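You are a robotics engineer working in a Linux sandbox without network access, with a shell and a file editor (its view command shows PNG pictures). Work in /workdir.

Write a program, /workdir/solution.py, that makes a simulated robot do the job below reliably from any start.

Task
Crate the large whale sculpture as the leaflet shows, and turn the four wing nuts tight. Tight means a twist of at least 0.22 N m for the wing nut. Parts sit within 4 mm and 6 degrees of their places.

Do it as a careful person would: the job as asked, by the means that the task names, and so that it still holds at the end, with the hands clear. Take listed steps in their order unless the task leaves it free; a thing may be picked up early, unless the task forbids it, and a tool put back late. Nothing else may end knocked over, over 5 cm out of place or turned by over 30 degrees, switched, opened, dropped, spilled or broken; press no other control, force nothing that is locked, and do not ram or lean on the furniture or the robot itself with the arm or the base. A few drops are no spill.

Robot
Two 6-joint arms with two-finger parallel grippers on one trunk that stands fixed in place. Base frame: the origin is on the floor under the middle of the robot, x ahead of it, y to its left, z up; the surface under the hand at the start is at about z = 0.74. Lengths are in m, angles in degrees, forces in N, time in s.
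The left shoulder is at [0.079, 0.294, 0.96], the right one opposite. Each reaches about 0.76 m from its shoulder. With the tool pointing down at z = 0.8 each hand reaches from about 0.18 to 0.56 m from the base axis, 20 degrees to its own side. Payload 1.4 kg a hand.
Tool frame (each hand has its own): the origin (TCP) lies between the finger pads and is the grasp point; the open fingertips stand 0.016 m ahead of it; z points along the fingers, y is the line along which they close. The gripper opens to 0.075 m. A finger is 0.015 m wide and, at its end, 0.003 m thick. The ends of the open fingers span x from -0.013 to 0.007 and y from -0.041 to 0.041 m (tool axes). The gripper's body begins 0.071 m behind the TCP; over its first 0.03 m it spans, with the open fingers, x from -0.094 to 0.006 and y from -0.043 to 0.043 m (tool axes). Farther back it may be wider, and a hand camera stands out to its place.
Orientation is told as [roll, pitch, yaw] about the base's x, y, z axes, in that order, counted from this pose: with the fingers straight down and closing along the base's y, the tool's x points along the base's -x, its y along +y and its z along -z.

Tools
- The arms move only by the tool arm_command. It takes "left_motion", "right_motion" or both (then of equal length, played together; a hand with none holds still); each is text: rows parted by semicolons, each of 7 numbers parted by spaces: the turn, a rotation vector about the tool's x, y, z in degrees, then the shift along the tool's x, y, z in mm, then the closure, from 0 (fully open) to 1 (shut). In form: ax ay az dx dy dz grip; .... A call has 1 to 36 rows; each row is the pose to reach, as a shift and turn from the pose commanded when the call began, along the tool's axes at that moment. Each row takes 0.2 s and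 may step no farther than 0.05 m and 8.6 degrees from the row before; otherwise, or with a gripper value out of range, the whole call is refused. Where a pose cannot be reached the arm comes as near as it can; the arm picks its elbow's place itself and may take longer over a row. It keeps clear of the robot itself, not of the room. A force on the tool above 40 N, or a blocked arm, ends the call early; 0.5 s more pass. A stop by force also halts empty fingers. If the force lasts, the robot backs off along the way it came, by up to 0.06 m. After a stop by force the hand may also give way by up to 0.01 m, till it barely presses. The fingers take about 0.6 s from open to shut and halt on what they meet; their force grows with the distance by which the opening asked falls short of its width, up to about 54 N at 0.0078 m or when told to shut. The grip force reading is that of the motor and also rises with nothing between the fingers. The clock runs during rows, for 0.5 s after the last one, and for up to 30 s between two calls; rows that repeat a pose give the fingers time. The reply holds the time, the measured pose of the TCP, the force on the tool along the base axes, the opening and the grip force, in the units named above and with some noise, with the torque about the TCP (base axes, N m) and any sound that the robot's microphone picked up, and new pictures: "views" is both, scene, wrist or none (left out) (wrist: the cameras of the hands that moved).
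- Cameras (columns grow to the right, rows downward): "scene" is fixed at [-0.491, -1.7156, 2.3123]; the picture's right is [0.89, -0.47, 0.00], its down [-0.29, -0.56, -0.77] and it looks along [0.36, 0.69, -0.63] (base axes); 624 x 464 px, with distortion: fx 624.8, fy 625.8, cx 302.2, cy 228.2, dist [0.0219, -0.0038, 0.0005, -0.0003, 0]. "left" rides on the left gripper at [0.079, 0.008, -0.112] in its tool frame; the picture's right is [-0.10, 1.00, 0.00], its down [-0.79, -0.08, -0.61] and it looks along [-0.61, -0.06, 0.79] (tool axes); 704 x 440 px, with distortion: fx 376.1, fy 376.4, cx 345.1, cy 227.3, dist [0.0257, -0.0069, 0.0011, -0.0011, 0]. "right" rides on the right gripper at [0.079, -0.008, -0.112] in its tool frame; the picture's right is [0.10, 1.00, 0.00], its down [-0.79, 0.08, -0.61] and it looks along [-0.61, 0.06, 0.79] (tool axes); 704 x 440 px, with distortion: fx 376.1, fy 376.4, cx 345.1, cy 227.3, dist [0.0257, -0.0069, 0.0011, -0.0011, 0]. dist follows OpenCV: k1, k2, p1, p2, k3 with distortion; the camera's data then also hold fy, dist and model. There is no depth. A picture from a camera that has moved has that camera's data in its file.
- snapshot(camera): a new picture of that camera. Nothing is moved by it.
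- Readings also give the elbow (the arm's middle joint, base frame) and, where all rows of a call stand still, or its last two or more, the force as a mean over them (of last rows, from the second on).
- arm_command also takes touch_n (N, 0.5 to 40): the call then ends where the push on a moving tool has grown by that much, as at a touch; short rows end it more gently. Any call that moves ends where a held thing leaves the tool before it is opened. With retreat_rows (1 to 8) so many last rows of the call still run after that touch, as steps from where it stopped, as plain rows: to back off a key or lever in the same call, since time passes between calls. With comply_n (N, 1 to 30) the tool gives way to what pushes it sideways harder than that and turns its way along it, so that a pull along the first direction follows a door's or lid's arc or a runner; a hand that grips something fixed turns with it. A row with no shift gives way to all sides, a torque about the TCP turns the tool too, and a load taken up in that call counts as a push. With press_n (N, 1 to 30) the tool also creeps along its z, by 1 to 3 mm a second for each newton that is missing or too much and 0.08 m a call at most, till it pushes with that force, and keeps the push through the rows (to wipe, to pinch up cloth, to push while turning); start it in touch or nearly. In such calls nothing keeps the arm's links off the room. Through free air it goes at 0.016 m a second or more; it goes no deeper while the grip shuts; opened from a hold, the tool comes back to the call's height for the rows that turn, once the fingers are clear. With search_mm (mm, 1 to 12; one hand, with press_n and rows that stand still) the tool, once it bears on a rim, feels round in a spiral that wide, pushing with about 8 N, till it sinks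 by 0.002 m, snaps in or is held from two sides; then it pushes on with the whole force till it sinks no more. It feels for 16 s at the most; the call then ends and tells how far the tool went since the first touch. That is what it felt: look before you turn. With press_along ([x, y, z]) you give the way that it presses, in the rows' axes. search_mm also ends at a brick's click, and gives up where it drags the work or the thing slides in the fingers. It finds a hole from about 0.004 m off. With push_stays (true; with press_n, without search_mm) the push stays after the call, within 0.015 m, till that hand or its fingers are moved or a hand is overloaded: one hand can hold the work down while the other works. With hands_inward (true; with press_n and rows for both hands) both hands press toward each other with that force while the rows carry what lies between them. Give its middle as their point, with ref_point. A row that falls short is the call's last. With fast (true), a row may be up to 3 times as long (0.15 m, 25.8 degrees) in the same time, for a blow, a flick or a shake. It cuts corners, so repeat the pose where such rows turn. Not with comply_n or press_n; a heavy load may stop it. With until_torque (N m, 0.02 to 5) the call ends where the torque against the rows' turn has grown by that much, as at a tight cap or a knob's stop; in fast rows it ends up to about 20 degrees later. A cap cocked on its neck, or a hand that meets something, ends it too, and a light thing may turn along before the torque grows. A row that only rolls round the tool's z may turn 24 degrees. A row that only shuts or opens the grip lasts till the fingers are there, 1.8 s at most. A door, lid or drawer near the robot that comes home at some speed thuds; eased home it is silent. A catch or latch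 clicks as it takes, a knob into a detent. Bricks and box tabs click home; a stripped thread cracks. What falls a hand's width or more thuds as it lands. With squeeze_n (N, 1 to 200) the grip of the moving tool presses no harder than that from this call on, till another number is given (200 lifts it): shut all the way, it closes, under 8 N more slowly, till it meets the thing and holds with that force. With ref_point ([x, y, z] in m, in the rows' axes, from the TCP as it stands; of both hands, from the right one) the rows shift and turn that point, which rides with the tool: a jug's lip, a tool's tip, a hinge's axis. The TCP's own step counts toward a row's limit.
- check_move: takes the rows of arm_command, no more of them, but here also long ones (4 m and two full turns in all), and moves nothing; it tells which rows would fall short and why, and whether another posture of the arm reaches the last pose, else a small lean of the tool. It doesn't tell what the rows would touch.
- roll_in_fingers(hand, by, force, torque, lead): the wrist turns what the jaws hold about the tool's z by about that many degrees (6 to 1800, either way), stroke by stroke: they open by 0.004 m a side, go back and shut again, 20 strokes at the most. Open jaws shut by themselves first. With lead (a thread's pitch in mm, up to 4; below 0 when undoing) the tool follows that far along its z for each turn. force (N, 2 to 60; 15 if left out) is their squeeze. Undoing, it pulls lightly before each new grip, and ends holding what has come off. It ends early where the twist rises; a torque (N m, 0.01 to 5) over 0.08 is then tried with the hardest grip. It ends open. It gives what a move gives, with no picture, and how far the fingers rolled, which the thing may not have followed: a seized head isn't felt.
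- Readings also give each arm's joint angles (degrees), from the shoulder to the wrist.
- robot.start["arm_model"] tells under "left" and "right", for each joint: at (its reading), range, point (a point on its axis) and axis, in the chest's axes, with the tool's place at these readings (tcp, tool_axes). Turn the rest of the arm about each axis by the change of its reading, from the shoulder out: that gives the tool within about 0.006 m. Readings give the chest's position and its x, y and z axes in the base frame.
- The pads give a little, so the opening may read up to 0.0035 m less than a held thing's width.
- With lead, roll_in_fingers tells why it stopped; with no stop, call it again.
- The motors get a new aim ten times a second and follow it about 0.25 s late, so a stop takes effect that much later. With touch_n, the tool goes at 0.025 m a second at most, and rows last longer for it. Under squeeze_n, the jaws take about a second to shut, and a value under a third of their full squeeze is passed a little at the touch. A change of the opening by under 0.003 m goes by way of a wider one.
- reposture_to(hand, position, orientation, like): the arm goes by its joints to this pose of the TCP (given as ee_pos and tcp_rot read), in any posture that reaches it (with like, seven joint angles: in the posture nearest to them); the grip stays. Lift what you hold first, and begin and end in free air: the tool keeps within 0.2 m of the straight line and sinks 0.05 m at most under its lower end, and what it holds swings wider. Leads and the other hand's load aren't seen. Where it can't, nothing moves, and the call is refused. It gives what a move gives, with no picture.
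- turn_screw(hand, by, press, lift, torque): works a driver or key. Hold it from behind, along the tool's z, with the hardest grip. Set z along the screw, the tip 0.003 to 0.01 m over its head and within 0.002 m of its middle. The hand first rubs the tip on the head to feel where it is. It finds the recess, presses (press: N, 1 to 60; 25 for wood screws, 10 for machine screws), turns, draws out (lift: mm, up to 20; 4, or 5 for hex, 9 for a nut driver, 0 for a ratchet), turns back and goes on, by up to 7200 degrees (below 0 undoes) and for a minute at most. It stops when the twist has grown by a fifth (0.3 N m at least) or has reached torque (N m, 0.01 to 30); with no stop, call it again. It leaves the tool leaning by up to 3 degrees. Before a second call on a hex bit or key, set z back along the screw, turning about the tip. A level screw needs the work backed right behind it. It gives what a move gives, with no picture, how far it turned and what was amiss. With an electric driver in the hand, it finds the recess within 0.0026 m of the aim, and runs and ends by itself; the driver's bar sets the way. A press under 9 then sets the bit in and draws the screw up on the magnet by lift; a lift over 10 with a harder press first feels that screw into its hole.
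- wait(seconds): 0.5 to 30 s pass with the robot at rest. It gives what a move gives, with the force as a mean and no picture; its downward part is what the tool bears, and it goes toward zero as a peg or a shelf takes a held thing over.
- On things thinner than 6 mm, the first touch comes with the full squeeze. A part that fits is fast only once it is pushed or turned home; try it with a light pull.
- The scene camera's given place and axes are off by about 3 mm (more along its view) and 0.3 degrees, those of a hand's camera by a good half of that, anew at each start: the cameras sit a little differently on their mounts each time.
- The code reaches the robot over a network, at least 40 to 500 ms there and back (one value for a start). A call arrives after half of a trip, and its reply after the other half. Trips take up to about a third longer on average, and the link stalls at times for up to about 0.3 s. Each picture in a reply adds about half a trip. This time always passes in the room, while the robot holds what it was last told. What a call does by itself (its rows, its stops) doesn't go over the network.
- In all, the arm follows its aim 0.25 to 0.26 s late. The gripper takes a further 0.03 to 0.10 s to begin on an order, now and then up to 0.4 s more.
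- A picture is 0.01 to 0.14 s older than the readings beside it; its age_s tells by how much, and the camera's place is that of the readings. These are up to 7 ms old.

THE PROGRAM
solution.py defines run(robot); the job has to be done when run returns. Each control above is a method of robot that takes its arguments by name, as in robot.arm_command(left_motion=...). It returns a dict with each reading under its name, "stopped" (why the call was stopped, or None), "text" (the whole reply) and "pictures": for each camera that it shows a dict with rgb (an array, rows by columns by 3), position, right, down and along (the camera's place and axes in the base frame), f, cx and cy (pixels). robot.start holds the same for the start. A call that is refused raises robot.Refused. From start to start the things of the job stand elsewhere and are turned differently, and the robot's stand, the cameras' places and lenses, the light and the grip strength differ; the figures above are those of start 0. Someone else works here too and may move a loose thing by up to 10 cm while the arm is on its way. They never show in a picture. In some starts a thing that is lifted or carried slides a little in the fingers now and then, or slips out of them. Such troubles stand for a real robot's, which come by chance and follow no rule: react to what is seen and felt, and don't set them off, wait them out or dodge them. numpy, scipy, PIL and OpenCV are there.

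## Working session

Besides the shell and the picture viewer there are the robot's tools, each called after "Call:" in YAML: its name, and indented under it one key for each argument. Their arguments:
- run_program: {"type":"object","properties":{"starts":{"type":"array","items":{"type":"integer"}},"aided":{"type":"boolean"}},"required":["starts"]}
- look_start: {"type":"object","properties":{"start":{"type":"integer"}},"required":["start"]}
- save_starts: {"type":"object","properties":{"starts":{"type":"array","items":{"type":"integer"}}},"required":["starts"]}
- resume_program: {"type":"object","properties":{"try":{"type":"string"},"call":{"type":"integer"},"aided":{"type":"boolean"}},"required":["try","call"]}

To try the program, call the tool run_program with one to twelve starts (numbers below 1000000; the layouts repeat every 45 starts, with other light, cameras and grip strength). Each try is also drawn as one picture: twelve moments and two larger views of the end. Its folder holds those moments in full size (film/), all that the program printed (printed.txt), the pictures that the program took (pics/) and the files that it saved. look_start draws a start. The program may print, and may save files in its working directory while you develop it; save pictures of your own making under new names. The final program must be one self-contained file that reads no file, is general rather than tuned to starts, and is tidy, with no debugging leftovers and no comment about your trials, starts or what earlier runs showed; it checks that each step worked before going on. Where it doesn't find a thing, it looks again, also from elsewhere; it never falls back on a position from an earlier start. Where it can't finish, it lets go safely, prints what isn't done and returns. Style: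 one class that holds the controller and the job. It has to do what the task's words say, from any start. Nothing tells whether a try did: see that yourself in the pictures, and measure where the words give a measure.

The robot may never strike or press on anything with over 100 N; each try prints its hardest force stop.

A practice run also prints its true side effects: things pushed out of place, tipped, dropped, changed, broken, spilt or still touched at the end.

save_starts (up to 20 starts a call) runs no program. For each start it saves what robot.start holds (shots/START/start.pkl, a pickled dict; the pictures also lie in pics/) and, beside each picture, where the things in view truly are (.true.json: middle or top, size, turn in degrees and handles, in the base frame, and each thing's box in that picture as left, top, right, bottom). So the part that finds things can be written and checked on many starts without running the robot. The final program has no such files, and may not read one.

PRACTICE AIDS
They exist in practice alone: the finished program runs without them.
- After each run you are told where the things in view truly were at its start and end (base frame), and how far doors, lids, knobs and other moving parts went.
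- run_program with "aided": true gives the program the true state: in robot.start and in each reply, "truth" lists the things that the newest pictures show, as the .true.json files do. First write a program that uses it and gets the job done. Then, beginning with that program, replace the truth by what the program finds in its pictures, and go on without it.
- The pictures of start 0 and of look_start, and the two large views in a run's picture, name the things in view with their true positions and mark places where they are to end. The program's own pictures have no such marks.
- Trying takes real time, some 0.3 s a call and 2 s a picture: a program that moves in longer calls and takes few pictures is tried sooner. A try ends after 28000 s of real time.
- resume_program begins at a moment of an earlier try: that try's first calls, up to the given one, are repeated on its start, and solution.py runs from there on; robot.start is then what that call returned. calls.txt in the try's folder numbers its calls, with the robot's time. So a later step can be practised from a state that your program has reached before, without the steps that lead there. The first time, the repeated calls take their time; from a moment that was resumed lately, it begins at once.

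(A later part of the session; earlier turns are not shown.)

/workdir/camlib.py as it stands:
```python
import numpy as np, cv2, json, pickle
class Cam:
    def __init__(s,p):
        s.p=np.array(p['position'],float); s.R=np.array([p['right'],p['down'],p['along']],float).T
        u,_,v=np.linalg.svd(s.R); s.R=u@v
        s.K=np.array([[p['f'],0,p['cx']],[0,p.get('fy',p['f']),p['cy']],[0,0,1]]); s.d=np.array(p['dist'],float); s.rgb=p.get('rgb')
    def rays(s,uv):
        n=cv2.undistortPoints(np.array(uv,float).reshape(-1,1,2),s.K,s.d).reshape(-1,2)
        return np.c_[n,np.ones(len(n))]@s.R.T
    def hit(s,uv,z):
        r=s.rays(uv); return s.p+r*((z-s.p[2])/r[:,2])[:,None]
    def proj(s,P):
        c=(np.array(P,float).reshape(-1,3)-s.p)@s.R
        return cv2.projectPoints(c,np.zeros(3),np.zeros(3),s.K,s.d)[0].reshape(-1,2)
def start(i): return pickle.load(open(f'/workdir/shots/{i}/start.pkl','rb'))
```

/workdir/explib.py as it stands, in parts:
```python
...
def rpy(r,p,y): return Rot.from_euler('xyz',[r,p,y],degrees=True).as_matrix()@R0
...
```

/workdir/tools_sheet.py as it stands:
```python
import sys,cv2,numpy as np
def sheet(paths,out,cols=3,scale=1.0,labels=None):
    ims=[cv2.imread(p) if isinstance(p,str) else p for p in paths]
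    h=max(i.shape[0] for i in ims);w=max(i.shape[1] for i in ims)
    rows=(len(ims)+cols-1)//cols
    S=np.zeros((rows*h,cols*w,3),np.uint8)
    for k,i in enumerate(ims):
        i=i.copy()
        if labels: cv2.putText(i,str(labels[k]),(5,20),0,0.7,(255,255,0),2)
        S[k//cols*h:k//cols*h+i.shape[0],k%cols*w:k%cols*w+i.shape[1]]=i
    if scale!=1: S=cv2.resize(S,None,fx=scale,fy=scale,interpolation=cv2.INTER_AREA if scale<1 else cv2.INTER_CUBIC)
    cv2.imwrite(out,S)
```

View /workdir/tmp/top0.png

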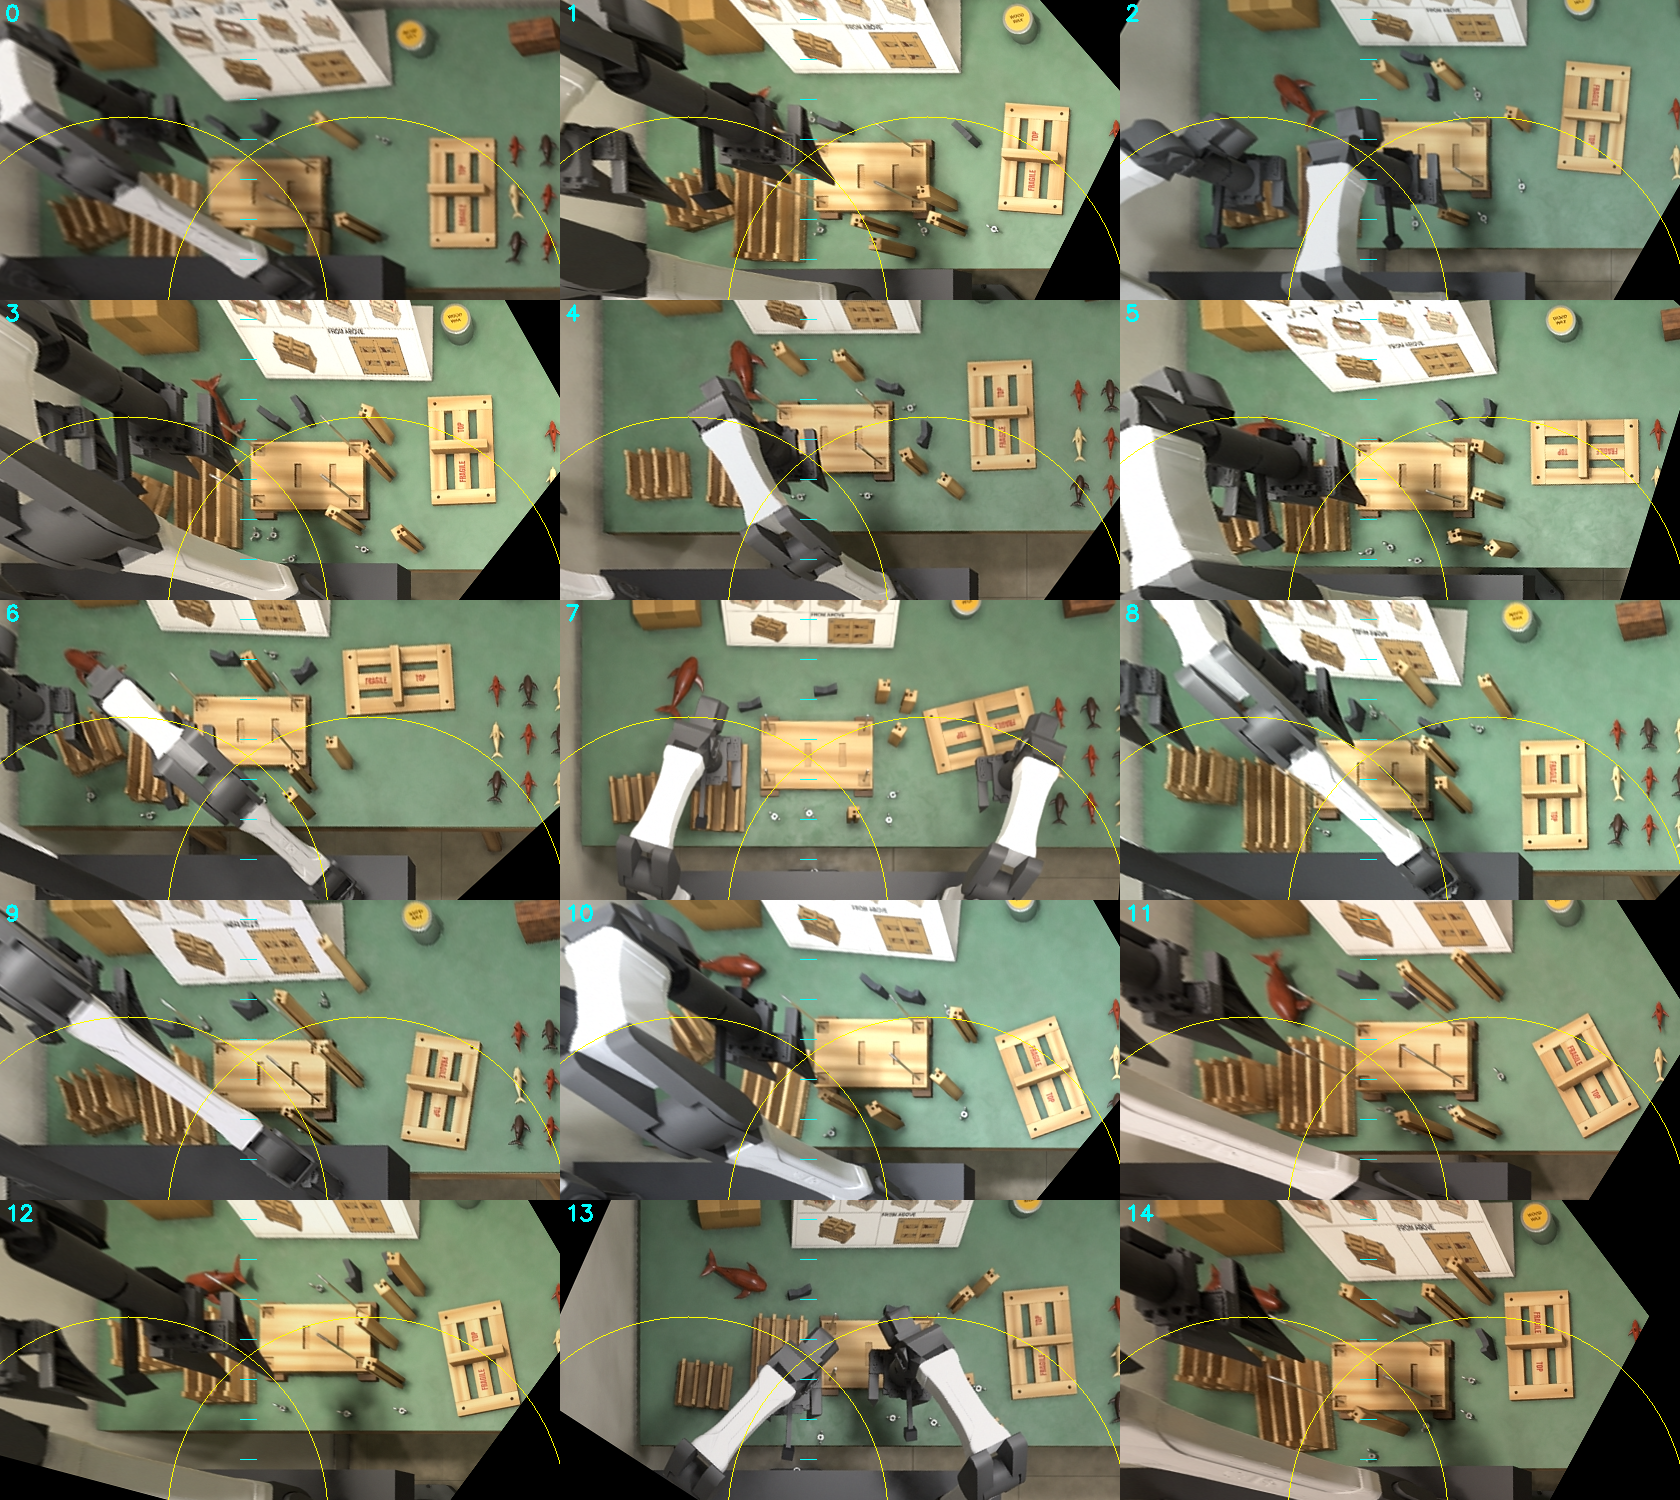

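View /workdir/tmp/top1.png

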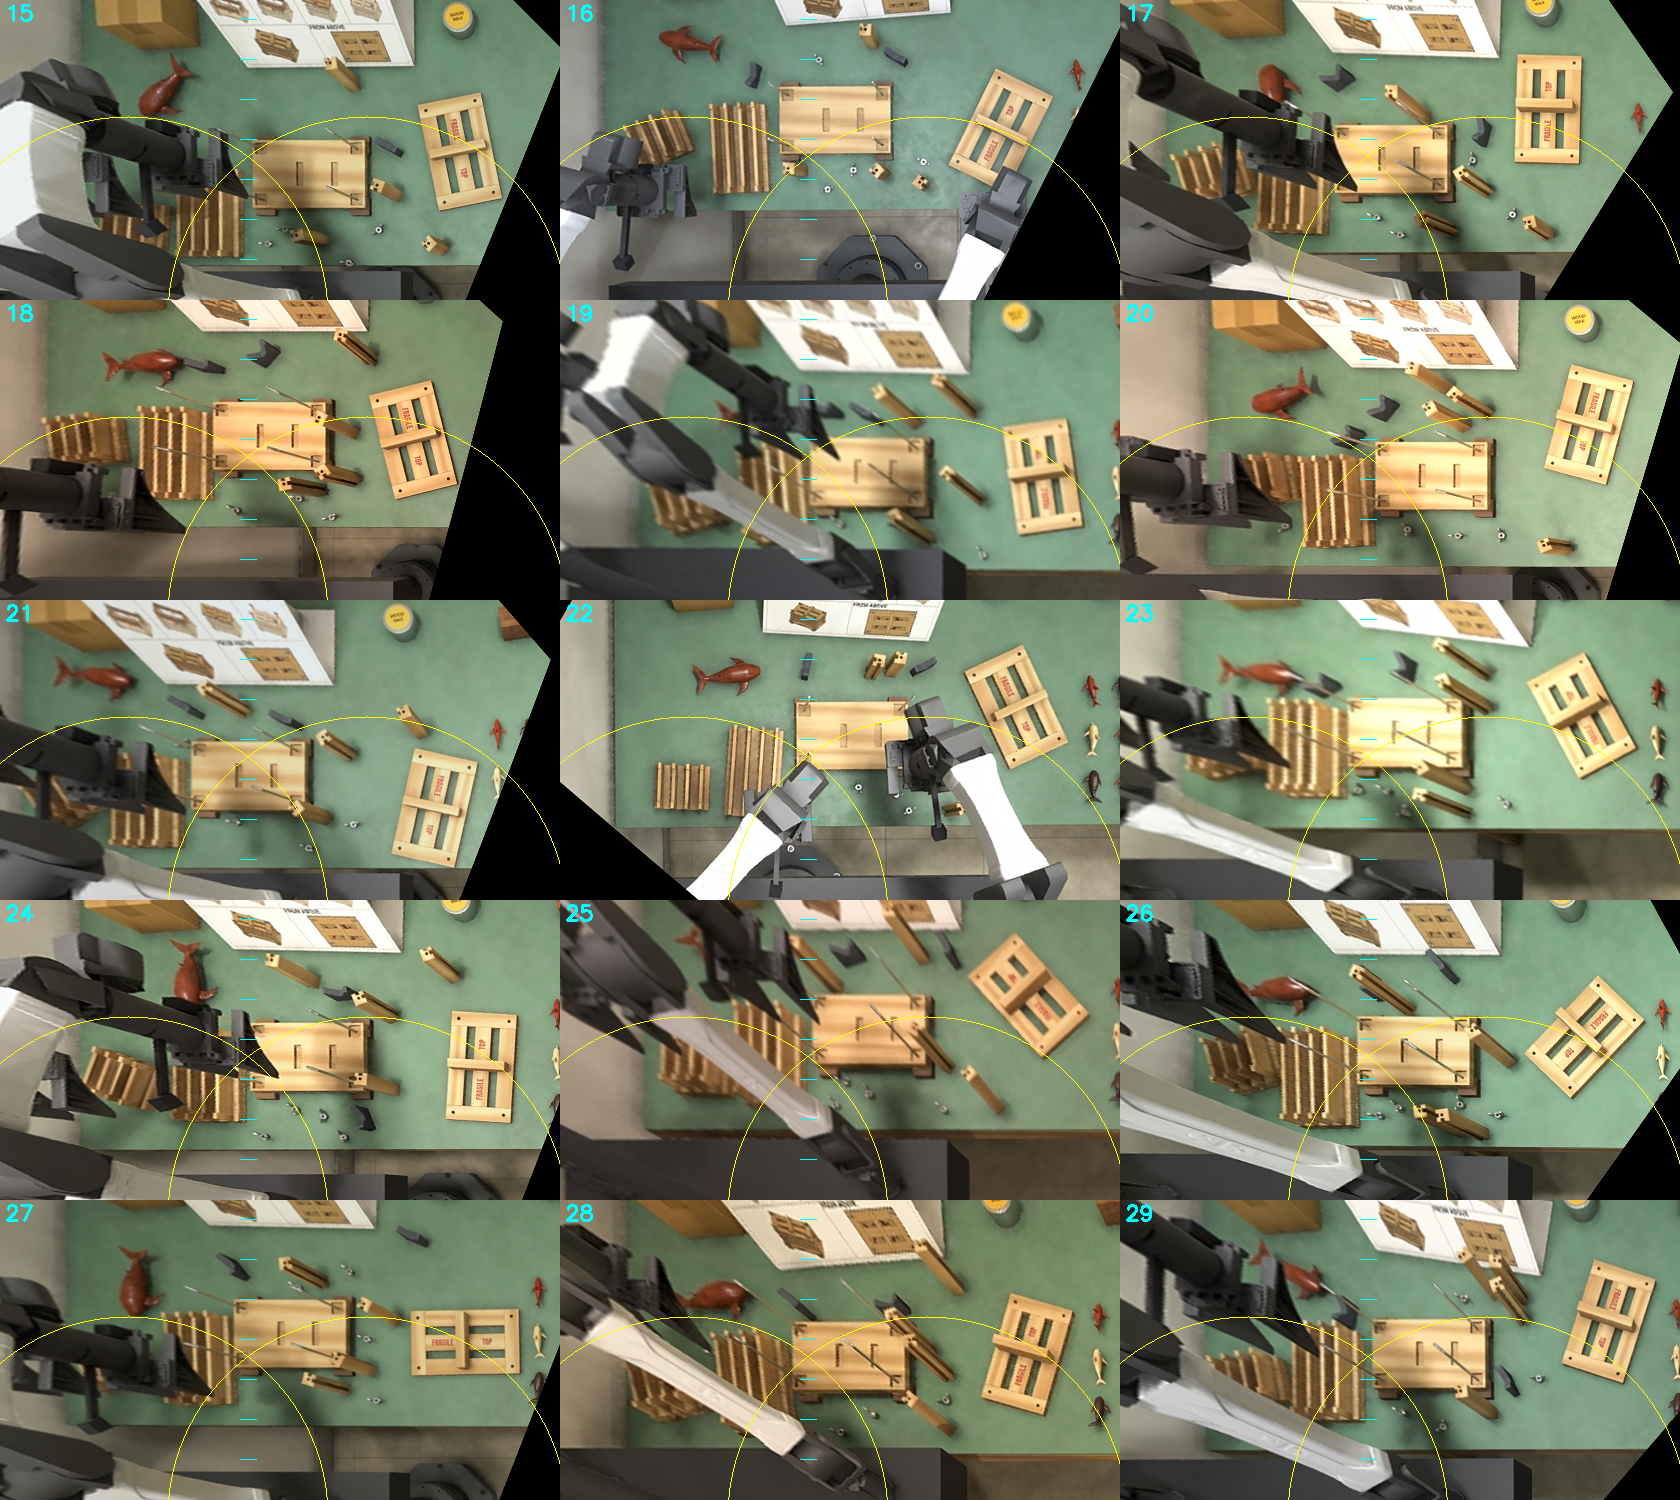

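```bash
cd /workdir; cat > t_kin.py <<'E'
from camlib import *
from explib import rpy
from scipy.spatial.transform import Rotation as Rot
np.set_printoptions(precision=4,suppress=True,linewidth=150)
for i in (0,1,7,16):
  s=start(i)
  for h in('left','right'):
    m=s['arm_model'][h]
    P=np.array(m['point']);A=np.array(m['axis']);q=np.radians(m['at']);t=np.array(m['tcp']);T=np.array(m['tool_axes']).T
    # unwind to zero
    for j in (0,1,3,4,5,6):
        R=Rot.from_rotvec(-A[j]/np.linalg.norm(A[j])*q[j]).as_matrix()
        P[j+1:]=(P[j+1:]-P[j])@R.T+P[j]; A[j+1:]=A[j+1:]@R.T; t=R@(t-P[j])+P[j]; T=R@T
    print(i,h,'P',P[[0,1,3,4,5,6]].ravel(),'t',t)
    if i==0: print(A,T,m['range'])
    c=s['pictures'][h]; Rt=rpy(*s[h+'_tcp_rot'])
    print('    cam',Rt.T@(c['position']-np.array(s[h+'_ee_pos'])),Rt.T@c['right'],Rt.T@c['along'],c['f'],c['cx'],c['cy'],c['dist'])
E
python3 t_kin.py
```

```text
0 left P [ 0.06    0.3    -0.0409  0.08    0.3    -0.      0.08    0.3     0.264   0.0201  0.3     0.509  -0.0194  0.3001  0.583   0.0201  0.2648  0.5829] t [0.0641 0.1337 0.583 ]
[[ 0.  0. -1.]
 [ 0.  1.  0.]
 [ 0.  0.  0.]
 [ 0.  1. -0.]
 [ 0.  1.  0.]
 [-1.  0. -0.]
 [ 0.  1.  0.]] [[ 1.      0.0001 -0.    ]
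 [-0.0001  0.0001 -1.    ]
 [-0.0001  1.     -0.    ]] [[-148.0, 173.0], [-88.0, 118.0], [0.0, 0.0], [2.0, 175.0], [-88.0, 88.0], [2.0, 178.0], [-118.0, 118.0]]
    cam [ 0.0791  0.0065 -0.1133] [-0.0974  0.9951  0.0011] [-0.609  -0.0605  0.791 ] 376.1 345.1 227.3 [ 0.0257 -0.0069  0.0011 -0.0011  0.    ]
0 right P [ 0.06   -0.3    -0.0409  0.08   -0.3     0.      0.08   -0.3     0.264   0.0199 -0.3     0.5091 -0.0196 -0.3     0.5831  0.0199 -0.2648  0.5831] t [ 0.0639 -0.1337  0.5831]
[[ 0.      0.      1.    ]
 [ 0.0001  1.      0.    ]
 [ 0.      0.      0.    ]
 [ 0.0001  1.     -0.    ]
 [ 0.0001  1.      0.    ]
 [ 1.     -0.0001  0.0001]
 [ 0.0001  1.      0.    ]] [[ 1.      0.0001  0.0001]
 [-0.0001  0.      1.    ]
 [ 0.0001 -1.      0.    ]] [[-148.0, 173.0], [-88.0, 118.0], [0.0, 0.0], [2.0, 175.0], [-88.0, 88.0], [2.0, 178.0], [-118.0, 118.0]]
    cam [ 0.0783 -0.0083 -0.1123] [0.0962 0.9954 0.    ] [-0.6082  0.0588  0.7915] 376.1 345.1 227.3 [ 0.0257 -0.0069  0.0011 -0.0011  0.    ]
1 left P [ 0.06    0.3    -0.0409  0.08    0.3     0.      0.08    0.3     0.264   0.02    0.3     0.509  -0.0195  0.3     0.583   0.02    0.2647  0.583 ] t [0.064  0.1337 0.583 ]
    cam [ 0.08    0.0076 -0.1132] [-0.0968  0.9952  0.0022] [-0.6092 -0.061   0.7906] 376.1 345.1 227.3 [ 0.0257 -0.0069  0.0011 -0.0011  0.    ]
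1 right P [ 0.06   -0.3    -0.0409  0.08   -0.3     0.      0.08   -0.3     0.264   0.02   -0.2999  0.5089 -0.0195 -0.3     0.5829  0.02   -0.2646  0.5829] t [ 0.064  -0.1336  0.5829]
    cam [ 0.0793 -0.0084 -0.1124] [0.0973 0.9952 0.0017] [-0.6096  0.0583  0.7907] 376.1 345.1 227.3 [ 0.0257 -0.0069  0.0011 -0.0011  0.    ]
7 left P [ 0.06    0.3    -0.0409  0.08    0.3    -0.      0.08    0.2999  0.264   0.02    0.3     0.509  -0.0196  0.3     0.583   0.0199  0.2647  0.5831] t [0.0639 0.1337 0.5831]
    cam [ 0.0787  0.0068 -0.1133] [-0.0978  0.9952  0.0007] [-0.6097 -0.0604  0.7903] 376.1 345.1 227.3 [ 0.0257 -0.0069  0.0011 -0.0011  0.    ]
7 right P [ 0.06   -0.3    -0.0409  0.08   -0.2999  0.      0.08   -0.3     0.264   0.02   -0.3     0.509  -0.0195 -0.3001  0.583   0.02   -0.2647  0.5829] t [ 0.064  -0.1338  0.5829]
    cam [ 0.078  -0.0076 -0.1124] [0.0978 0.9952 0.0002] [-0.6095  0.0597  0.7906] 376.1 345.1 227.3 [ 0.0257 -0.0069  0.0011 -0.0011  0.    ]
16 left P [ 0.06    0.3    -0.0409  0.08    0.2999 -0.      0.08    0.3     0.264   0.0201  0.3     0.5091 -0.0194  0.3     0.583   0.0201  0.2647  0.583 ] t [0.0641 0.1337 0.583 ]
    cam [ 0.0786  0.0087 -0.1134] [-0.0962  0.9953  0.0003] [-0.6104 -0.0593  0.7899] 376.1 345.1 227.3 [ 0.0257 -0.0069  0.0011 -0.0011  0.    ]
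16 right P [ 0.06   -0.3    -0.0409  0.08   -0.3     0.      0.08   -0.3     0.264   0.02   -0.3     0.509  -0.0195 -0.3     0.583   0.0199 -0.2647  0.583 ] t [ 0.064  -0.1337  0.583 ]
    cam [ 0.0797 -0.0071 -0.1122] [0.0979 0.9952 0.0008] [-0.6099  0.0594  0.7902] 376.1 345.1 227.3 [ 0.0257 -0.0069  0.0011 -0.0011  0.    ]
```

```bash
cd /workdir; cat > t_mount.py <<'E'
from camlib import *
from explib import rpy
from tools_sheet import *
np.set_printoptions(precision=4,suppress=True,linewidth=150)
ids=list(range(47))+[90]
for h in('left','right'):
  D=[];ims=[]
  for i in ids:
    s=start(i)
    c=s['pictures'][h]; m=s['arm_model'][h]; Rt=np.array(m['tool_axes']).T
    D.append(np.r_[Rt.T@(c['position']-np.array(m['tcp'])-[0,0,0.96]),Rt.T@c['right'],Rt.T@c['along'],c['f'],c['cx'],c['cy'],c['dist'][0]])
    ims.append(c['rgb'].astype(float))
  D=np.array(D);print(h,D.mean(0),'\n',D.std(0))
  cv2.imwrite(f'tmp/mean_{h}.png',np.mean(ims,0)[...,::-1]*1.5)
  if h=='right': sheet([cv2.resize(im[150:215,215:265,::-1].astype(np.uint8),None,fx=3,fy=3,interpolation=cv2.INTER_NEAREST) for im in ims],'tmp/b.png',12,1,ids)
sheet(['tmp/mean_left.png','tmp/mean_right.png'],'tmp/a.png',2,1.3)
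for i in (0,45,90,1,46): p=start(i)['pictures']['scene'];print(i,p['position'],p['f'],p['rgb'].shape)
E
python3 t_mount.py
```

```text
left [  0.0791   0.0077  -0.1134  -0.0978   0.9952   0.0001  -0.6091  -0.06     0.7908 376.1    345.1    227.3      0.0257] 
 [0.0008 0.0007 0.0002 0.0008 0.0001 0.0008 0.0007 0.0008 0.0005 0.     0.     0.     0.    ]
right [  0.0791  -0.0079  -0.1122   0.0972   0.9953   0.0001  -0.6092   0.0594   0.7908 376.1    345.1    227.3      0.0257] 
 [0.0006 0.0006 0.0002 0.0008 0.0001 0.0008 0.0007 0.0008 0.0005 0.     0.     0.     0.    ]
0 [-0.491  -1.7156  2.3123] 624.8 (464, 624, 3)
45 [ 0.1114 -0.8941  1.5435] 489.4 (464, 624, 3)
90 [ 0.0379 -0.8789  1.5337] 505.8 (464, 624, 3)
1 [ 0.0508 -0.913   1.5329] 570.6 (464, 624, 3)
46 [ 0.2073 -0.997   1.4823] 617.0 (464, 624, 3)[ WARN:0@1.713] global loadsave.cpp:1063 imwrite_ Unsupported depth image for selected encoder is fallbacked to CV_8U.
```

View /workdir/tmp/a.png

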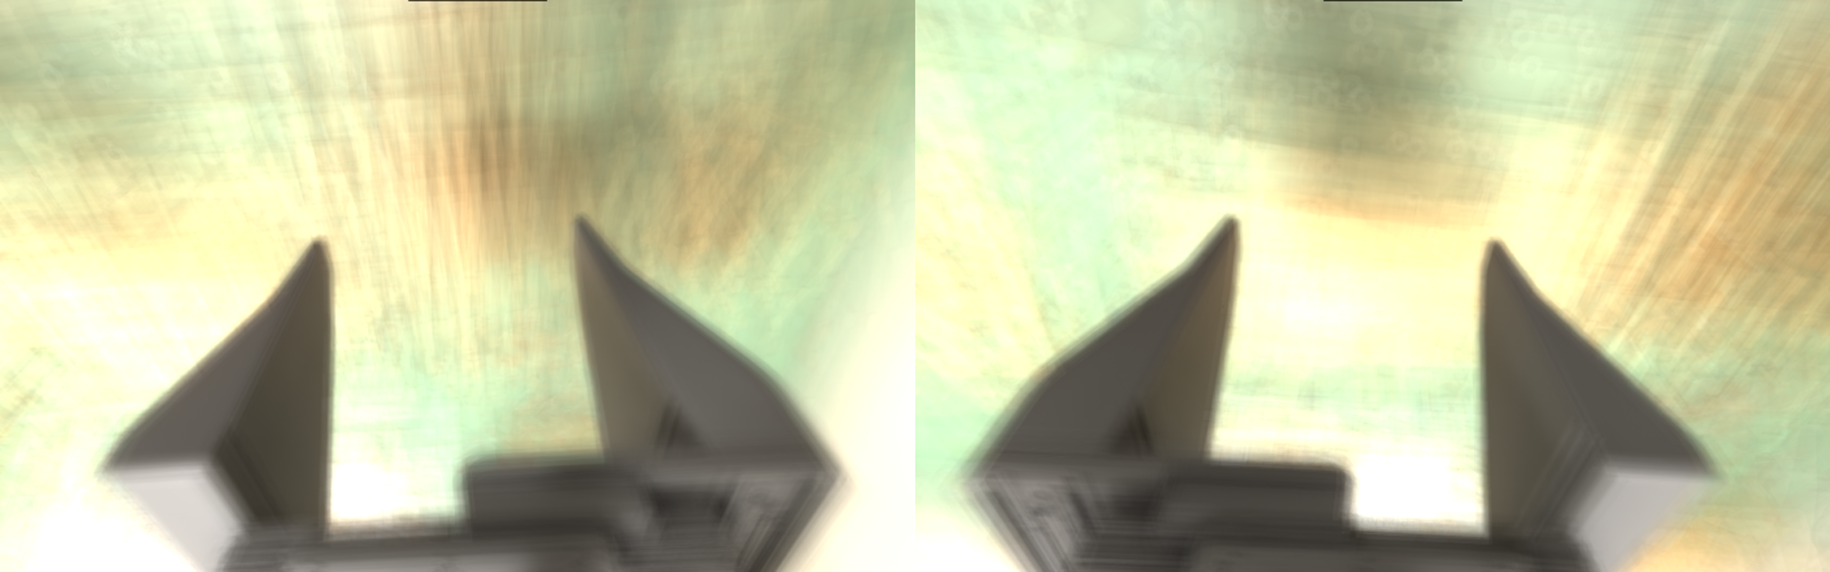

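View /workdir/tmp/b.png

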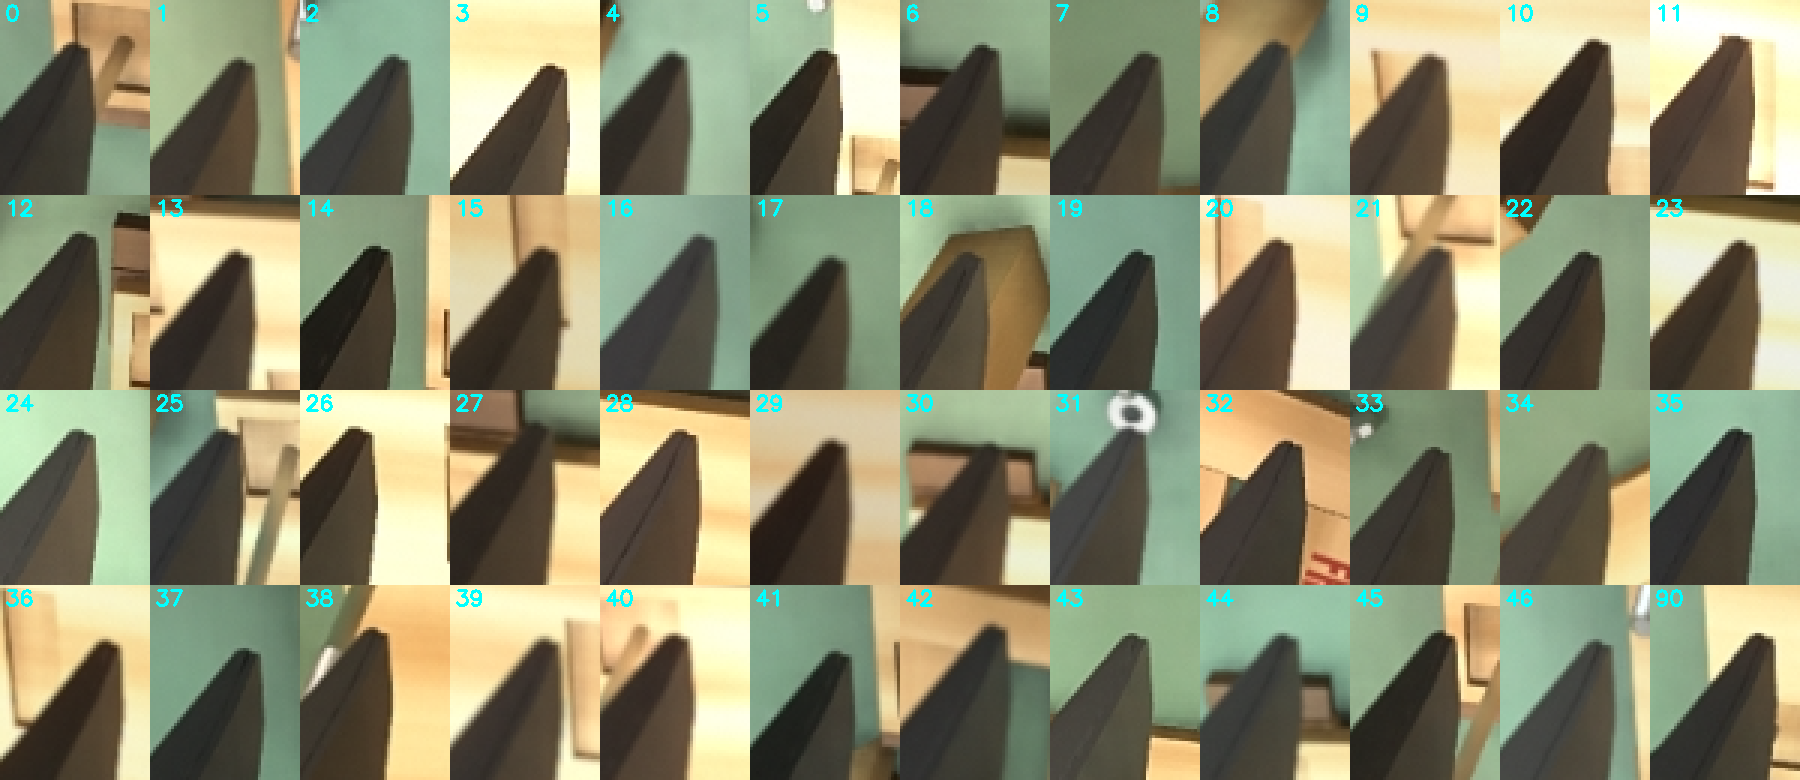

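```bash
cd /workdir; cat > kin.py <<'E'
import numpy as np
from scipy.spatial.transform import Rotation as Rot
R0=np.diag([-1.,1.,-1.])
def rpy(r,p,y): return Rot.from_euler('xyz',[r,p,y],degrees=True).as_matrix()@R0
def rot(axis,a):
    c,s=np.cos(a),np.sin(a)
    if axis==0: return np.array([[1,0,0],[0,c,-s],[0,s,c]])
    if axis==1: return np.array([[c,0,s],[0,1,0],[-s,0,c]])
    return np.array([[c,-s,0],[s,c,0],[0,0,1]])
LIM=np.radians([[-148,173],[-88,118],[2,175],[-88,88],[2,178],[-118,118]])
SIDE={'left':-1,'right':1}
def frames(h,q):
    m=SIDE[h]
    p=np.array([0.06,-0.3*m,0.96]); R=rot(2,m*q[0]); out=[(p,m*R[:,2],R)]
    p=p+R@[0.02,0,0]; R=R@rot(1,q[1]); out.append((p,R[:,1],R))
    p=p+R@[0,0,0.264]; R=R@rot(1,q[2]); out.append((p,R[:,1],R))
    p=p+R@[-0.06,0,0.245]; R=R@rot(1,q[3]); out.append((p,R[:,1],R))
    p=p+R@[0,0,0.074]; R=R@rot(0,m*q[4]); out.append((p,m*R[:,0],R))
    R=R@rot(1,q[5]); out.append((p,R[:,1],R))
    t=p+R@[0.044,0.1663*m,0]; T=R@np.array([[1,0,0],[0,0,m],[0,-m,0]])
    return out,t,T
def fk(h,q): return frames(h,q)[1:]
def ik(h,p,R):
    m=SIDE[h]
    w=p-R@[0.044,0,0.1663]-[0.06,-0.3*m,0.96]
    a=np.arctan2(w[1],w[0]); B=rot(2,a); z=B.T@R[:,2]
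    q5=np.arccos(np.clip(m*z[1],-1,1)); pitch=np.arctan2(z[0],z[2])
    if pitch<-np.pi/2: pitch+=2*np.pi
    r=np.hypot(w[0],w[1])-0.02-0.074*np.sin(pitch); u=w[2]-0.074*np.cos(pitch)
    L1,L2,b=0.264,np.hypot(0.06,0.245),np.arctan2(0.06,0.245)
    c=(r*r+u*u-L1*L1-L2*L2)/(2*L1*L2); e=np.arccos(np.clip(c,-1,1))
    q2=np.arctan2(r,u)-np.arctan2(L2*np.sin(e),L1+L2*np.cos(e)); q3=e+b
    x=(B@rot(1,pitch)@rot(0,m*q5)).T@R[:,0]
    return np.array([m*a,q2,q3,pitch-q2-q3,q5,np.arctan2(-x[2],x[0])]),L1+L2-np.hypot(r,u)
def jac(h,q):
    F,t,T=frames(h,q)
    return np.array([np.r_[np.cross(a,t-p),a] for p,a,_ in F]).T
def readq(o,h): return np.radians(np.delete(o[h+'_joint angles'],2))
if __name__=='__main__':
    import pickle
    np.set_printoptions(precision=4,suppress=True,linewidth=150)
    for tag,o,cmd in pickle.load(open('runs/005_start7/log.pkl','rb')):
        for h in SIDE:
            q=readq(o,h);p,R=fk(h,q);Rm=rpy(*o[h+'_tcp_rot'])
            print(h,(p-o[h+'_ee_pos'])*1000,Rot.from_matrix(R@Rm.T).as_rotvec(degrees=True),np.degrees(ik(h,np.array(o[h+'_ee_pos']),Rm)[0]-q), np.degrees(ik(h,*cmd[h])[0]-q).round(1))
E
python3 kin.py
```

```text
left [ 0.0602  0.1291 -0.1056] [-0.0509  0.0574  0.0003] [ 0.043  -0.0759  0.0554 -0.044   0.041   0.0428] [ 0.1  0.2 -0.8  0.4 -0.4 -0.2]
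right [-0.0595  0.2126 -0.2388] [ 0.0479  0.0649 -0.0005] [-0.0222 -0.0458 -0.015  -0.0175  0.0204 -0.0226] [-0.1 -0.  -0.  -0.   0.   0. ]
left [-0.2402  0.3728  0.2495] [ 0.0637 -0.0255  0.0999] [ 0.0566  0.0652 -0.0158 -0.0144 -0.0586 -0.0436] [ 0.2  0.3 -0.8  0.4 -0.5 -0.2]
right [ 0.091  -0.0064  0.309 ] [ 0.0428 -0.0628 -0.0685] [-0.0106  0.0266  0.0001  0.034  -0.0596 -0.0544] [-0.   0.3  0.2 -0.8  0.  -0.1]
left [-0.2504  0.0052  0.1495] [ 0.0631  0.0745 -0.    ] [-0.0308 -0.0059  0.0275 -0.0853 -0.074  -0.031 ] [ 0.1  0.3 -0.8  0.4 -0.5 -0.2]
right [-0.2668 -0.5662 -0.2677] [ 0.0118  0.0257 -0.0428] [ 0.0558  0.0628 -0.1343  0.0474  0.0199 -0.0087] [-0.4  0.4 -0.2  0.3 -0.5 -0.5]
left [ 0.1322 -0.0335  0.5116] [ 0.0789 -0.0243  0.    ] [-0.0486 -0.0024  0.1233 -0.0848 -0.074  -0.0488] [ 0.1  0.3 -0.7  0.4 -0.5 -0.2]
right [-0.0176  0.3695  0.3691] [-0.0137 -0.077   0.0572] [-0.0394  0.0426 -0.0388  0.0753 -0.0003  0.0367] [-0.5  0.5  0.9 -1.  -0.5 -0.5]
left [ 0.0322 -0.0335  0.4116] [ 0.0789 -0.0243  0.    ] [-0.0458  0.0212  0.0727 -0.0578 -0.074  -0.0459] [ 0.1  0.3 -0.7  0.4 -0.5 -0.2]
right [-0.1169  0.4382 -0.111 ] [ 0.0385 -0.056   0.0248] [-0.0447  0.0266 -0.1094  0.142  -0.0106 -0.0218] [-0.2  0.4 -0.3  0.1  0.1 -0.1]
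left [ 0.0322 -0.0335  0.4116] [ 0.0789 -0.0243  0.    ] [-0.0458  0.0212  0.0727 -0.0578 -0.074  -0.0459] [ 0.1  0.3 -0.7  0.4 -0.5 -0.2]
right [-0.0356  0.4715  0.591 ] [ 0.0312 -0.0466  0.038 ] [-0.0416  0.0369  0.0424 -0.0275  0.0017 -0.0101] [-0.2  0.2  1.1 -0.9  0.1 -0.1]
left [ 0.0322 -0.0335  0.3116] [ 0.0789 -0.0243  0.    ] [-0.0458  0.0228  0.048  -0.0347 -0.074  -0.0459] [ 0.1  0.3 -0.7  0.4 -0.5 -0.2]
right [0.125  0.3757 0.2846] [ 0.0269 -0.0021  0.0771] [-0.0063 -0.0761  0.1929 -0.0876  0.0704  0.0255] [ 0.1  0.8 -0.5  0.6  0.4  0.3]
left [-0.0219 -0.32    0.2976] [-0.0198 -0.0401  0.0002] [-0.0429  0.0448  0.022  -0.0307  0.026  -0.0431] [ 0.1  0.3 -0.7  0.4 -0.4 -0.2]
right [0.3359 0.0709 0.6645] [ 0.0749 -0.1151 -0.0419] [ 0.0053  0.0161  0.035   0.0763 -0.032  -0.0206] [ 0.1  0.5  0.8 -0.3  0.3  0.2]
left [-0.0219 -0.32    0.1976] [-0.0198 -0.0401  0.0002] [-0.0429  0.0464 -0.0026 -0.0077  0.026  -0.0431] [ 0.1  0.3 -0.7  0.4 -0.4 -0.2]
right [ 0.0544 -0.1586 -0.0283] [ 0.0145 -0.0231 -0.0246] [ 0.011   0.2585 -0.5434  0.3087 -0.0131 -0.006 ] [ 3.1  1.8 -6.3  7.5  2.7  2.4]
left [-0.1219 -0.32    0.1976] [-0.0198 -0.0401  0.0002] [-0.04    0.0685 -0.0287 -0.0036  0.026  -0.0402] [ 0.1  0.3 -0.7  0.4 -0.4 -0.2]
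right [ 0.1327 -0.2454  0.1624] [-0.0703  0.0398 -0.101 ] [ 0.0053 -0.1231  0.319  -0.2958 -0.0926 -0.0452] [  3.1  10.5 -30.5  18.8   2.7   2.5]
```

```bash
cd /workdir; cat > explib.py <<'E'
import numpy as np, pickle, time, os
from kin import *
np.set_printoptions(precision=4,suppress=True,linewidth=170)
CAMP={'left':np.array([0.0791,0.0077,-0.1134]),'right':np.array([0.0791,-0.0079,-0.1122])}
def camR(h):
    m=SIDE[h]; r=np.array([0.0975*m,0.9952,0]); a=np.array([-0.6092,0.0597*m,0.7908]); r/=np.linalg.norm(r); a-=r*(r@a); a/=np.linalg.norm(a)
    return np.c_[r,np.cross(a,r),a]
def viewpose(h,target,R,dist,px=(345,110)):
    d=np.array([(px[0]-345)/376,(px[1]-227)/376,1]); d/=np.linalg.norm(d)
    return np.array(target)-R@(CAMP[h]+dist*camR(h)@d)
def ok(h,p,R,m=2):
    q,s=ik(h,p,R); return s>0.004 and (q>LIM[:,0]+np.radians(m)).all() and (q<LIM[:,1]-np.radians(m)).all() and q[2]>np.radians(24)
class X:
    def __init__(s,robot):
        s.r=robot; s.last=robot.start; s.log=[('start',robot.start,None)]
        s.cmd={h:(np.array(s.last[h+'_ee_pos']),rpy(*s.last[h+'_tcp_rot'])) for h in('left','right')}
        s.g={'left':0.,'right':0.}
    def keep(s,tag,o):
        s.last=o
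        s.log.append((tag,{k:v for k,v in o.items()},dict(s.cmd)))
    def rows(s,h,poses,g=None,tag='',**kw):
        p0,Ra=s.cmd[h]
        if g is not None: s.g[h]=g
        rows=[np.r_[Rot.from_matrix(Ra.T@R).as_rotvec(degrees=True),Ra.T@(p-p0)*1000,s.g[h]] for p,R in poses]
        o=s.r.arm_command(**{h+'_motion':';'.join(' '.join('%.4f'%v for v in r) for r in rows)},**kw)
        s.cmd[h]=poses[-1]; s.keep(tag,o); p,R=poses[-1]
        print(tag,h,'cmd',p,'got',o[h+'_ee_pos'],o[h+'_tcp_rot'],'F',o[h+'_wrist_force'],'dq',np.degrees(ik(h,p,R)[0]-readq(o,h)).round(1),'w',o[h+'_gripper_width'],o['stopped'],o['clock'])
        return o
    def go(s,h,p,R=None,g=None,step=0.04,hold=0,**kw):
        p0,Ra=s.cmd[h]; p=np.array(p,float)
        if R is None: R=Ra
        w=Rot.from_matrix(Ra.T@R).as_rotvec()
        n=max(1,int(np.ceil(max(np.linalg.norm(p-p0)/step,np.degrees(np.linalg.norm(w))/8))))
        return s.rows(h,[(p0+(p-p0)*k/n,Ra@Rot.from_rotvec(w*k/n).as_matrix()) for k in list(range(1,n+1))+[n]*hold],g,**kw)
    def goq(s,h,q,g=None,hold=0,**kw):
        q0=ik(h,*s.cmd[h])[0]
        for n in range(1,80):
            P=[fk(h,q0+(q-q0)*k/n) for k in range(n+1)]
            if all(np.linalg.norm(a[0]-b[0])<0.045 and Rot.from_matrix(a[1].T@b[1]).magnitude()<np.radians(8.3) for a,b in zip(P,P[1:])): break
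        P=P[1:]+[P[-1]]*hold
        while len(P)>36: s.rows(h,P[:30],g); P=P[30:]
        return s.rows(h,P,g,**kw)
    def goj(s,h,p,R,**kw): return s.goq(h,ik(h,np.array(p,float),R)[0],**kw)
    def save(s): pickle.dump(s.log,open('log.pkl','wb'))
E
cat > solution.py <<'E'
import os,sys,time
sys.path.insert(0,'/workdir')
from explib import *
def run(robot):
    x=X(robot); rng=np.random.default_rng(0)
    park={'left':[0.3,0.5,1.02],'right':[0.3,-0.5,1.02]}
    def views(h,target,n,dist,zmin,tag,spread=0.0):
        got=[]
        for k in range(5000):
            R=Rot.from_euler('zyx',[0,0,0]).as_matrix()@rpy(rng.uniform(-20,20),rng.uniform(-55,10),0)
            R=rot(2,np.radians(rng.uniform(-70,70)+25*SIDE[h]))@R
            p=viewpose(h,np.array(target)+np.r_[rng.uniform(-spread,spread,2),0],R,rng.uniform(*dist))
            if ok(h,p,R,4) and p[2]>zmin and p[0]>0.22 and (p+R@CAMP[h])[0]>0.2: got.append((p,R))
            if len(got)==n: break
        for p,R in got:
            q0=ik(h,*x.cmd[h])[0]; q=ik(h,p,R)[0]
            if min(p[2],x.cmd[h][0][2])<0.94:
                a,Ra=x.cmd[h]
                if a[2]<0.95: x.go(h,[a[0],a[1],0.95],Ra) if ok(h,np.array([a[0],a[1],0.95]),Ra) else None
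                if p[2]<0.95 and ok(h,np.array([p[0],p[1],0.95]),R): x.goj(h,[p[0],p[1],0.95],R)
            x.goj(h,p,R,hold=2,views='wrist',tag=tag)
    x.goj('left',park['left'],rpy(0,0,0))
    base=[0.46,-0.02,0.76]
    views('right',base,18,(0.33,0.45),0.95,'base',0.04)
    views('right',[0.503,-0.21,0.82],4,(0.17,0.22),0.87,'post')
    views('right',[0.365,-0.21,0.745],4,(0.18,0.24),0.85,'nut')
    views('right',[0.527,-0.43,0.75],4,(0.3,0.4),0.86,'lid')
    x.goj('right',park['right'],rpy(0,0,0))
    views('left',base,14,(0.33,0.45),0.95,'base',0.04)
    views('left',[0.586,0.155,0.76],4,(0.17,0.22),0.81,'cradle')
    views('left',[0.628,0.326,0.76],4,(0.2,0.25),0.82,'whale')
    views('left',[0.35,0.437,0.77],4,(0.2,0.25),0.82,'short')
    views('left',[0.38,0.233,0.77],3,(0.26,0.3),0.82,'long')
    x.save()
E
```

```text
(no output)
```

Call:
run_program:
  starts: [7]

```text
start 7: the program ran to its end; ended at 208 s after 100 calls; force stops 0; side effects: none; picture: runs/007_start7/film.png
truly, at the start (base frame, m): foam cradle middle [0.586, 0.155, 0.758], turned 105.0 degrees; foam cradle middle [0.623, -0.034, 0.758], turned -82.0 degrees; large whale sculpture middle [0.628, 0.326, 0.761], turned -22.0 degrees; corner post middle [0.503, -0.21, 0.787], turned -33.0 degrees; corner post middle [0.306, -0.102, 0.787], turned -180.0 degrees; corner post middle [0.609, -0.173, 0.787], turned -91.0 degrees; corner post middle [0.584, -0.236, 0.787], turned -9.0 degrees; long slat middle [0.382, 0.284, 0.768], turned -2.0 degrees; long slat middle [0.381, 0.25, 0.768], turned -2.0 degrees; long slat middle [0.38, 0.216, 0.768], turned -2.0 degrees; long slat middle [0.379, 0.182, 0.768], turned -2.0 degrees; short slat middle [0.345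, 0.487, 0.768], turned 6.0 degrees; short slat middle [0.349, 0.454, 0.768], turned 6.0 degrees; short slat middle [0.352, 0.42, 0.768], turned 6.0 degrees; short slat middle [0.356, 0.386, 0.768], turned 6.0 degrees; crate lid middle [0.527, -0.43, 0.756], turned 104.0 degrees
truly, at the end (base frame, m): foam cradle middle [0.586, 0.155, 0.758], turned 105.0 degrees; foam cradle middle [0.623, -0.034, 0.758], turned -82.0 degrees; large whale sculpture middle [0.628, 0.326, 0.761], turned -22.0 degrees; corner post middle [0.503, -0.21, 0.787], turned -33.0 degrees; corner post middle [0.306, -0.102, 0.787], turned -180.0 degrees; corner post middle [0.609, -0.173, 0.787], turned -91.0 degrees; corner post middle [0.584, -0.236, 0.787], turned -9.0 degrees; long slat middle [0.382, 0.284, 0.768], turned -2.0 degrees; long slat middle [0.381, 0.25, 0.768], turned -2.0 degrees; long slat middle [0.38, 0.216, 0.768], turned -2.0 degrees; long slat middle [0.379, 0.182, 0.768], turned -2.0 degrees; short slat middle [0.345, 0.487, 0.768], turned 6.0 degrees; short slat middle [0.349, 0.454, 0.768], turned 6.0 degrees; short slat middle [0.352, 0.42, 0.768], turned 6.0 degrees; short slat middle [0.356, 0.386, 0.768], turned 6.0 degrees; crate lid middle [0.527, -0.43, 0.756], turned 104.0 degrees
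964 0.3388 0.8577] got [0.5994, 0.3389, 0.8645] [17.9, -9.0, -84.1] F [0.4, 0.1, 1.5] dq [ 0.1  0.5  0.5 -0.   0.4 -0.2] w 0.0755 None 179.1
 left cmd [0.5964 0.3388 0.95  ] got [0.5983, 0.3392, 0.9496] [17.3, -8.9, -84.1] F [-1.3, -0.4, -0.8] dq [ 0.2 -0.2  0.3  0.3  0.5 -0.1] w 0.0755 None 180.5
short left cmd [0.3535 0.4938 0.8767] got [0.3829, 0.454, 0.8985] [-8.4, -25.5, -73.7] F [7.5, -17.2, 8.8] dq [-5.7  2.5  1.4 -1.8  4.3  3.5] w 0.0755 None 183.2
short left cmd [0.3644 0.4732 0.8594] got [0.3686, 0.4555, 0.8755] [-15.2, -20.7, -71.1] F [1.0, -7.0, 4.5] dq [-1.8  2.1  0.5 -2.7  2.4  0.7] w 0.0755 None 184.6
short left cmd [0.3558 0.4651 0.8604] got [0.3546, 0.4634, 0.8564] [-17.4, -7.7, -32.9] F [1.4, 2.0, 0.0] dq [-0.  -0.8 -0.  -0.1  0.5  0.3] w 0.0755 None 186.8
 left cmd [0.3255 0.4279 0.95  ] got [0.3261, 0.428, 0.9487] [-2.8, -8.4, 32.8] F [2.1, 1.6, 1.3] dq [ 0.2 -0.4  0.1  0.   0.5  0.3] w 0.0755 None 189.4
short left cmd [0.3255 0.4279 0.8871] got [0.327, 0.4291, 0.8908] [-2.9, -9.4, 32.9] F [0.6, -0.1, 0.8] dq [ 0.3  0.4  0.3 -0.   0.6  0.4] w 0.0755 None 190.9
 left cmd [0.3255 0.4279 0.95  ] got [0.3258, 0.427, 0.9445] [-2.8, -8.4, 32.8] F [-0.3, -0.7, -1.4] dq [ 0.1 -0.4 -0.8  0.9  0.5  0.2] w 0.0755 None 192.1
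 left cmd [0.3702 0.213  0.95  ] got [0.3686, 0.213, 0.9512] [5.8, -1.5, 24.4] F [-1.1, 0.9, -0.9] dq [ 0.3  0.7 -0.6  0.3  0.8  0.5] w 0.0755 None 194.0
long left cmd [0.3702 0.213  0.9042] got [0.3698, 0.2124, 0.9077] [5.6, -1.6, 24.4] F [-0.5, 1.1, 0.1] dq [ 0.2  0.7 -0.1 -0.   0.8  0.4] w 0.0755 None 195.5
 left cmd [0.3702 0.213  0.95  ] got [0.3676, 0.2134, 0.9442] [6.6, -0.7, 24.4] F [0.3, 0.4, -1.5] dq [ 0.2 -0.2 -1.1  0.6  0.5  0.4] w 0.0755 None 196.7
 left cmd [0.3735 0.2398 0.95  ] got [0.3745, 0.2399, 0.9487] [2.8, 5.7, -88.2] F [3.3, -1.2, 0.4] dq [ 0.2 -0.6  0.4 -0.1  0.  -0.3] w 0.0755 None 200.4
long left cmd [0.3735 0.2398 0.9334] got [0.3742, 0.2404, 0.9349] [3.1, 5.6, -88.4] F [0.3, -0.1, 0.7] dq [ 0.2 -0.   0.4 -0.3  0.1 -0. ] w 0.0755 None 201.8
 left cmd [0.3735 0.2398 0.95  ] got [0.3724, 0.2408, 0.9454] [2.3, 5.9, -88.5] F [0.4, 0.2, -1.4] dq [ 0.2 -0.6 -0.4  0.2  0.1 -0. ] w 0.0755 None 202.8
 left cmd [0.369  0.2668 0.95  ] got [0.3676, 0.2672, 0.9506] [-13.0, 5.7, 13.2] F [-2.9, -0.7, -1.4] dq [-0.1  0.3 -0.2 -0.  -0.2  0.2] w 0.0755 None 206.1
long left cmd [0.369  0.2668 0.9133] got [0.369, 0.2665, 0.9168] [-13.1, 5.3, 13.2] F [0.4, -0.4, 0.9] dq [-0.2  0.5  0.2 -0.2 -0.3  0. ] w 0.0755 None 207.4
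```

```bash
cd /workdir; cat > t_show.py <<'E'
import sys,pickle
from tools_sheet import *
def pics(run,tags=None):
    out=[]
    for k,(tag,o,cmd) in enumerate(pickle.load(open(f'runs/{run}/log.pkl','rb'))):
        if tags is None or tag in tags:
            for c,p in o['pictures'].items(): out.append((k,tag,c,p,o))
    return out
if __name__=='__main__':
    P=pics(sys.argv[1],sys.argv[2].split(','))
    sheet([p[3]['rgb'][::-1,::-1,::-1][130:] for p in P],'tmp/a.png',int(sys.argv[3]),float(sys.argv[4]),[p[0] for p in P])
E
python3 t_show.py 007_start7 post,nut,lid,cradle,whale 3 0.95
```

```text
(no output)
```

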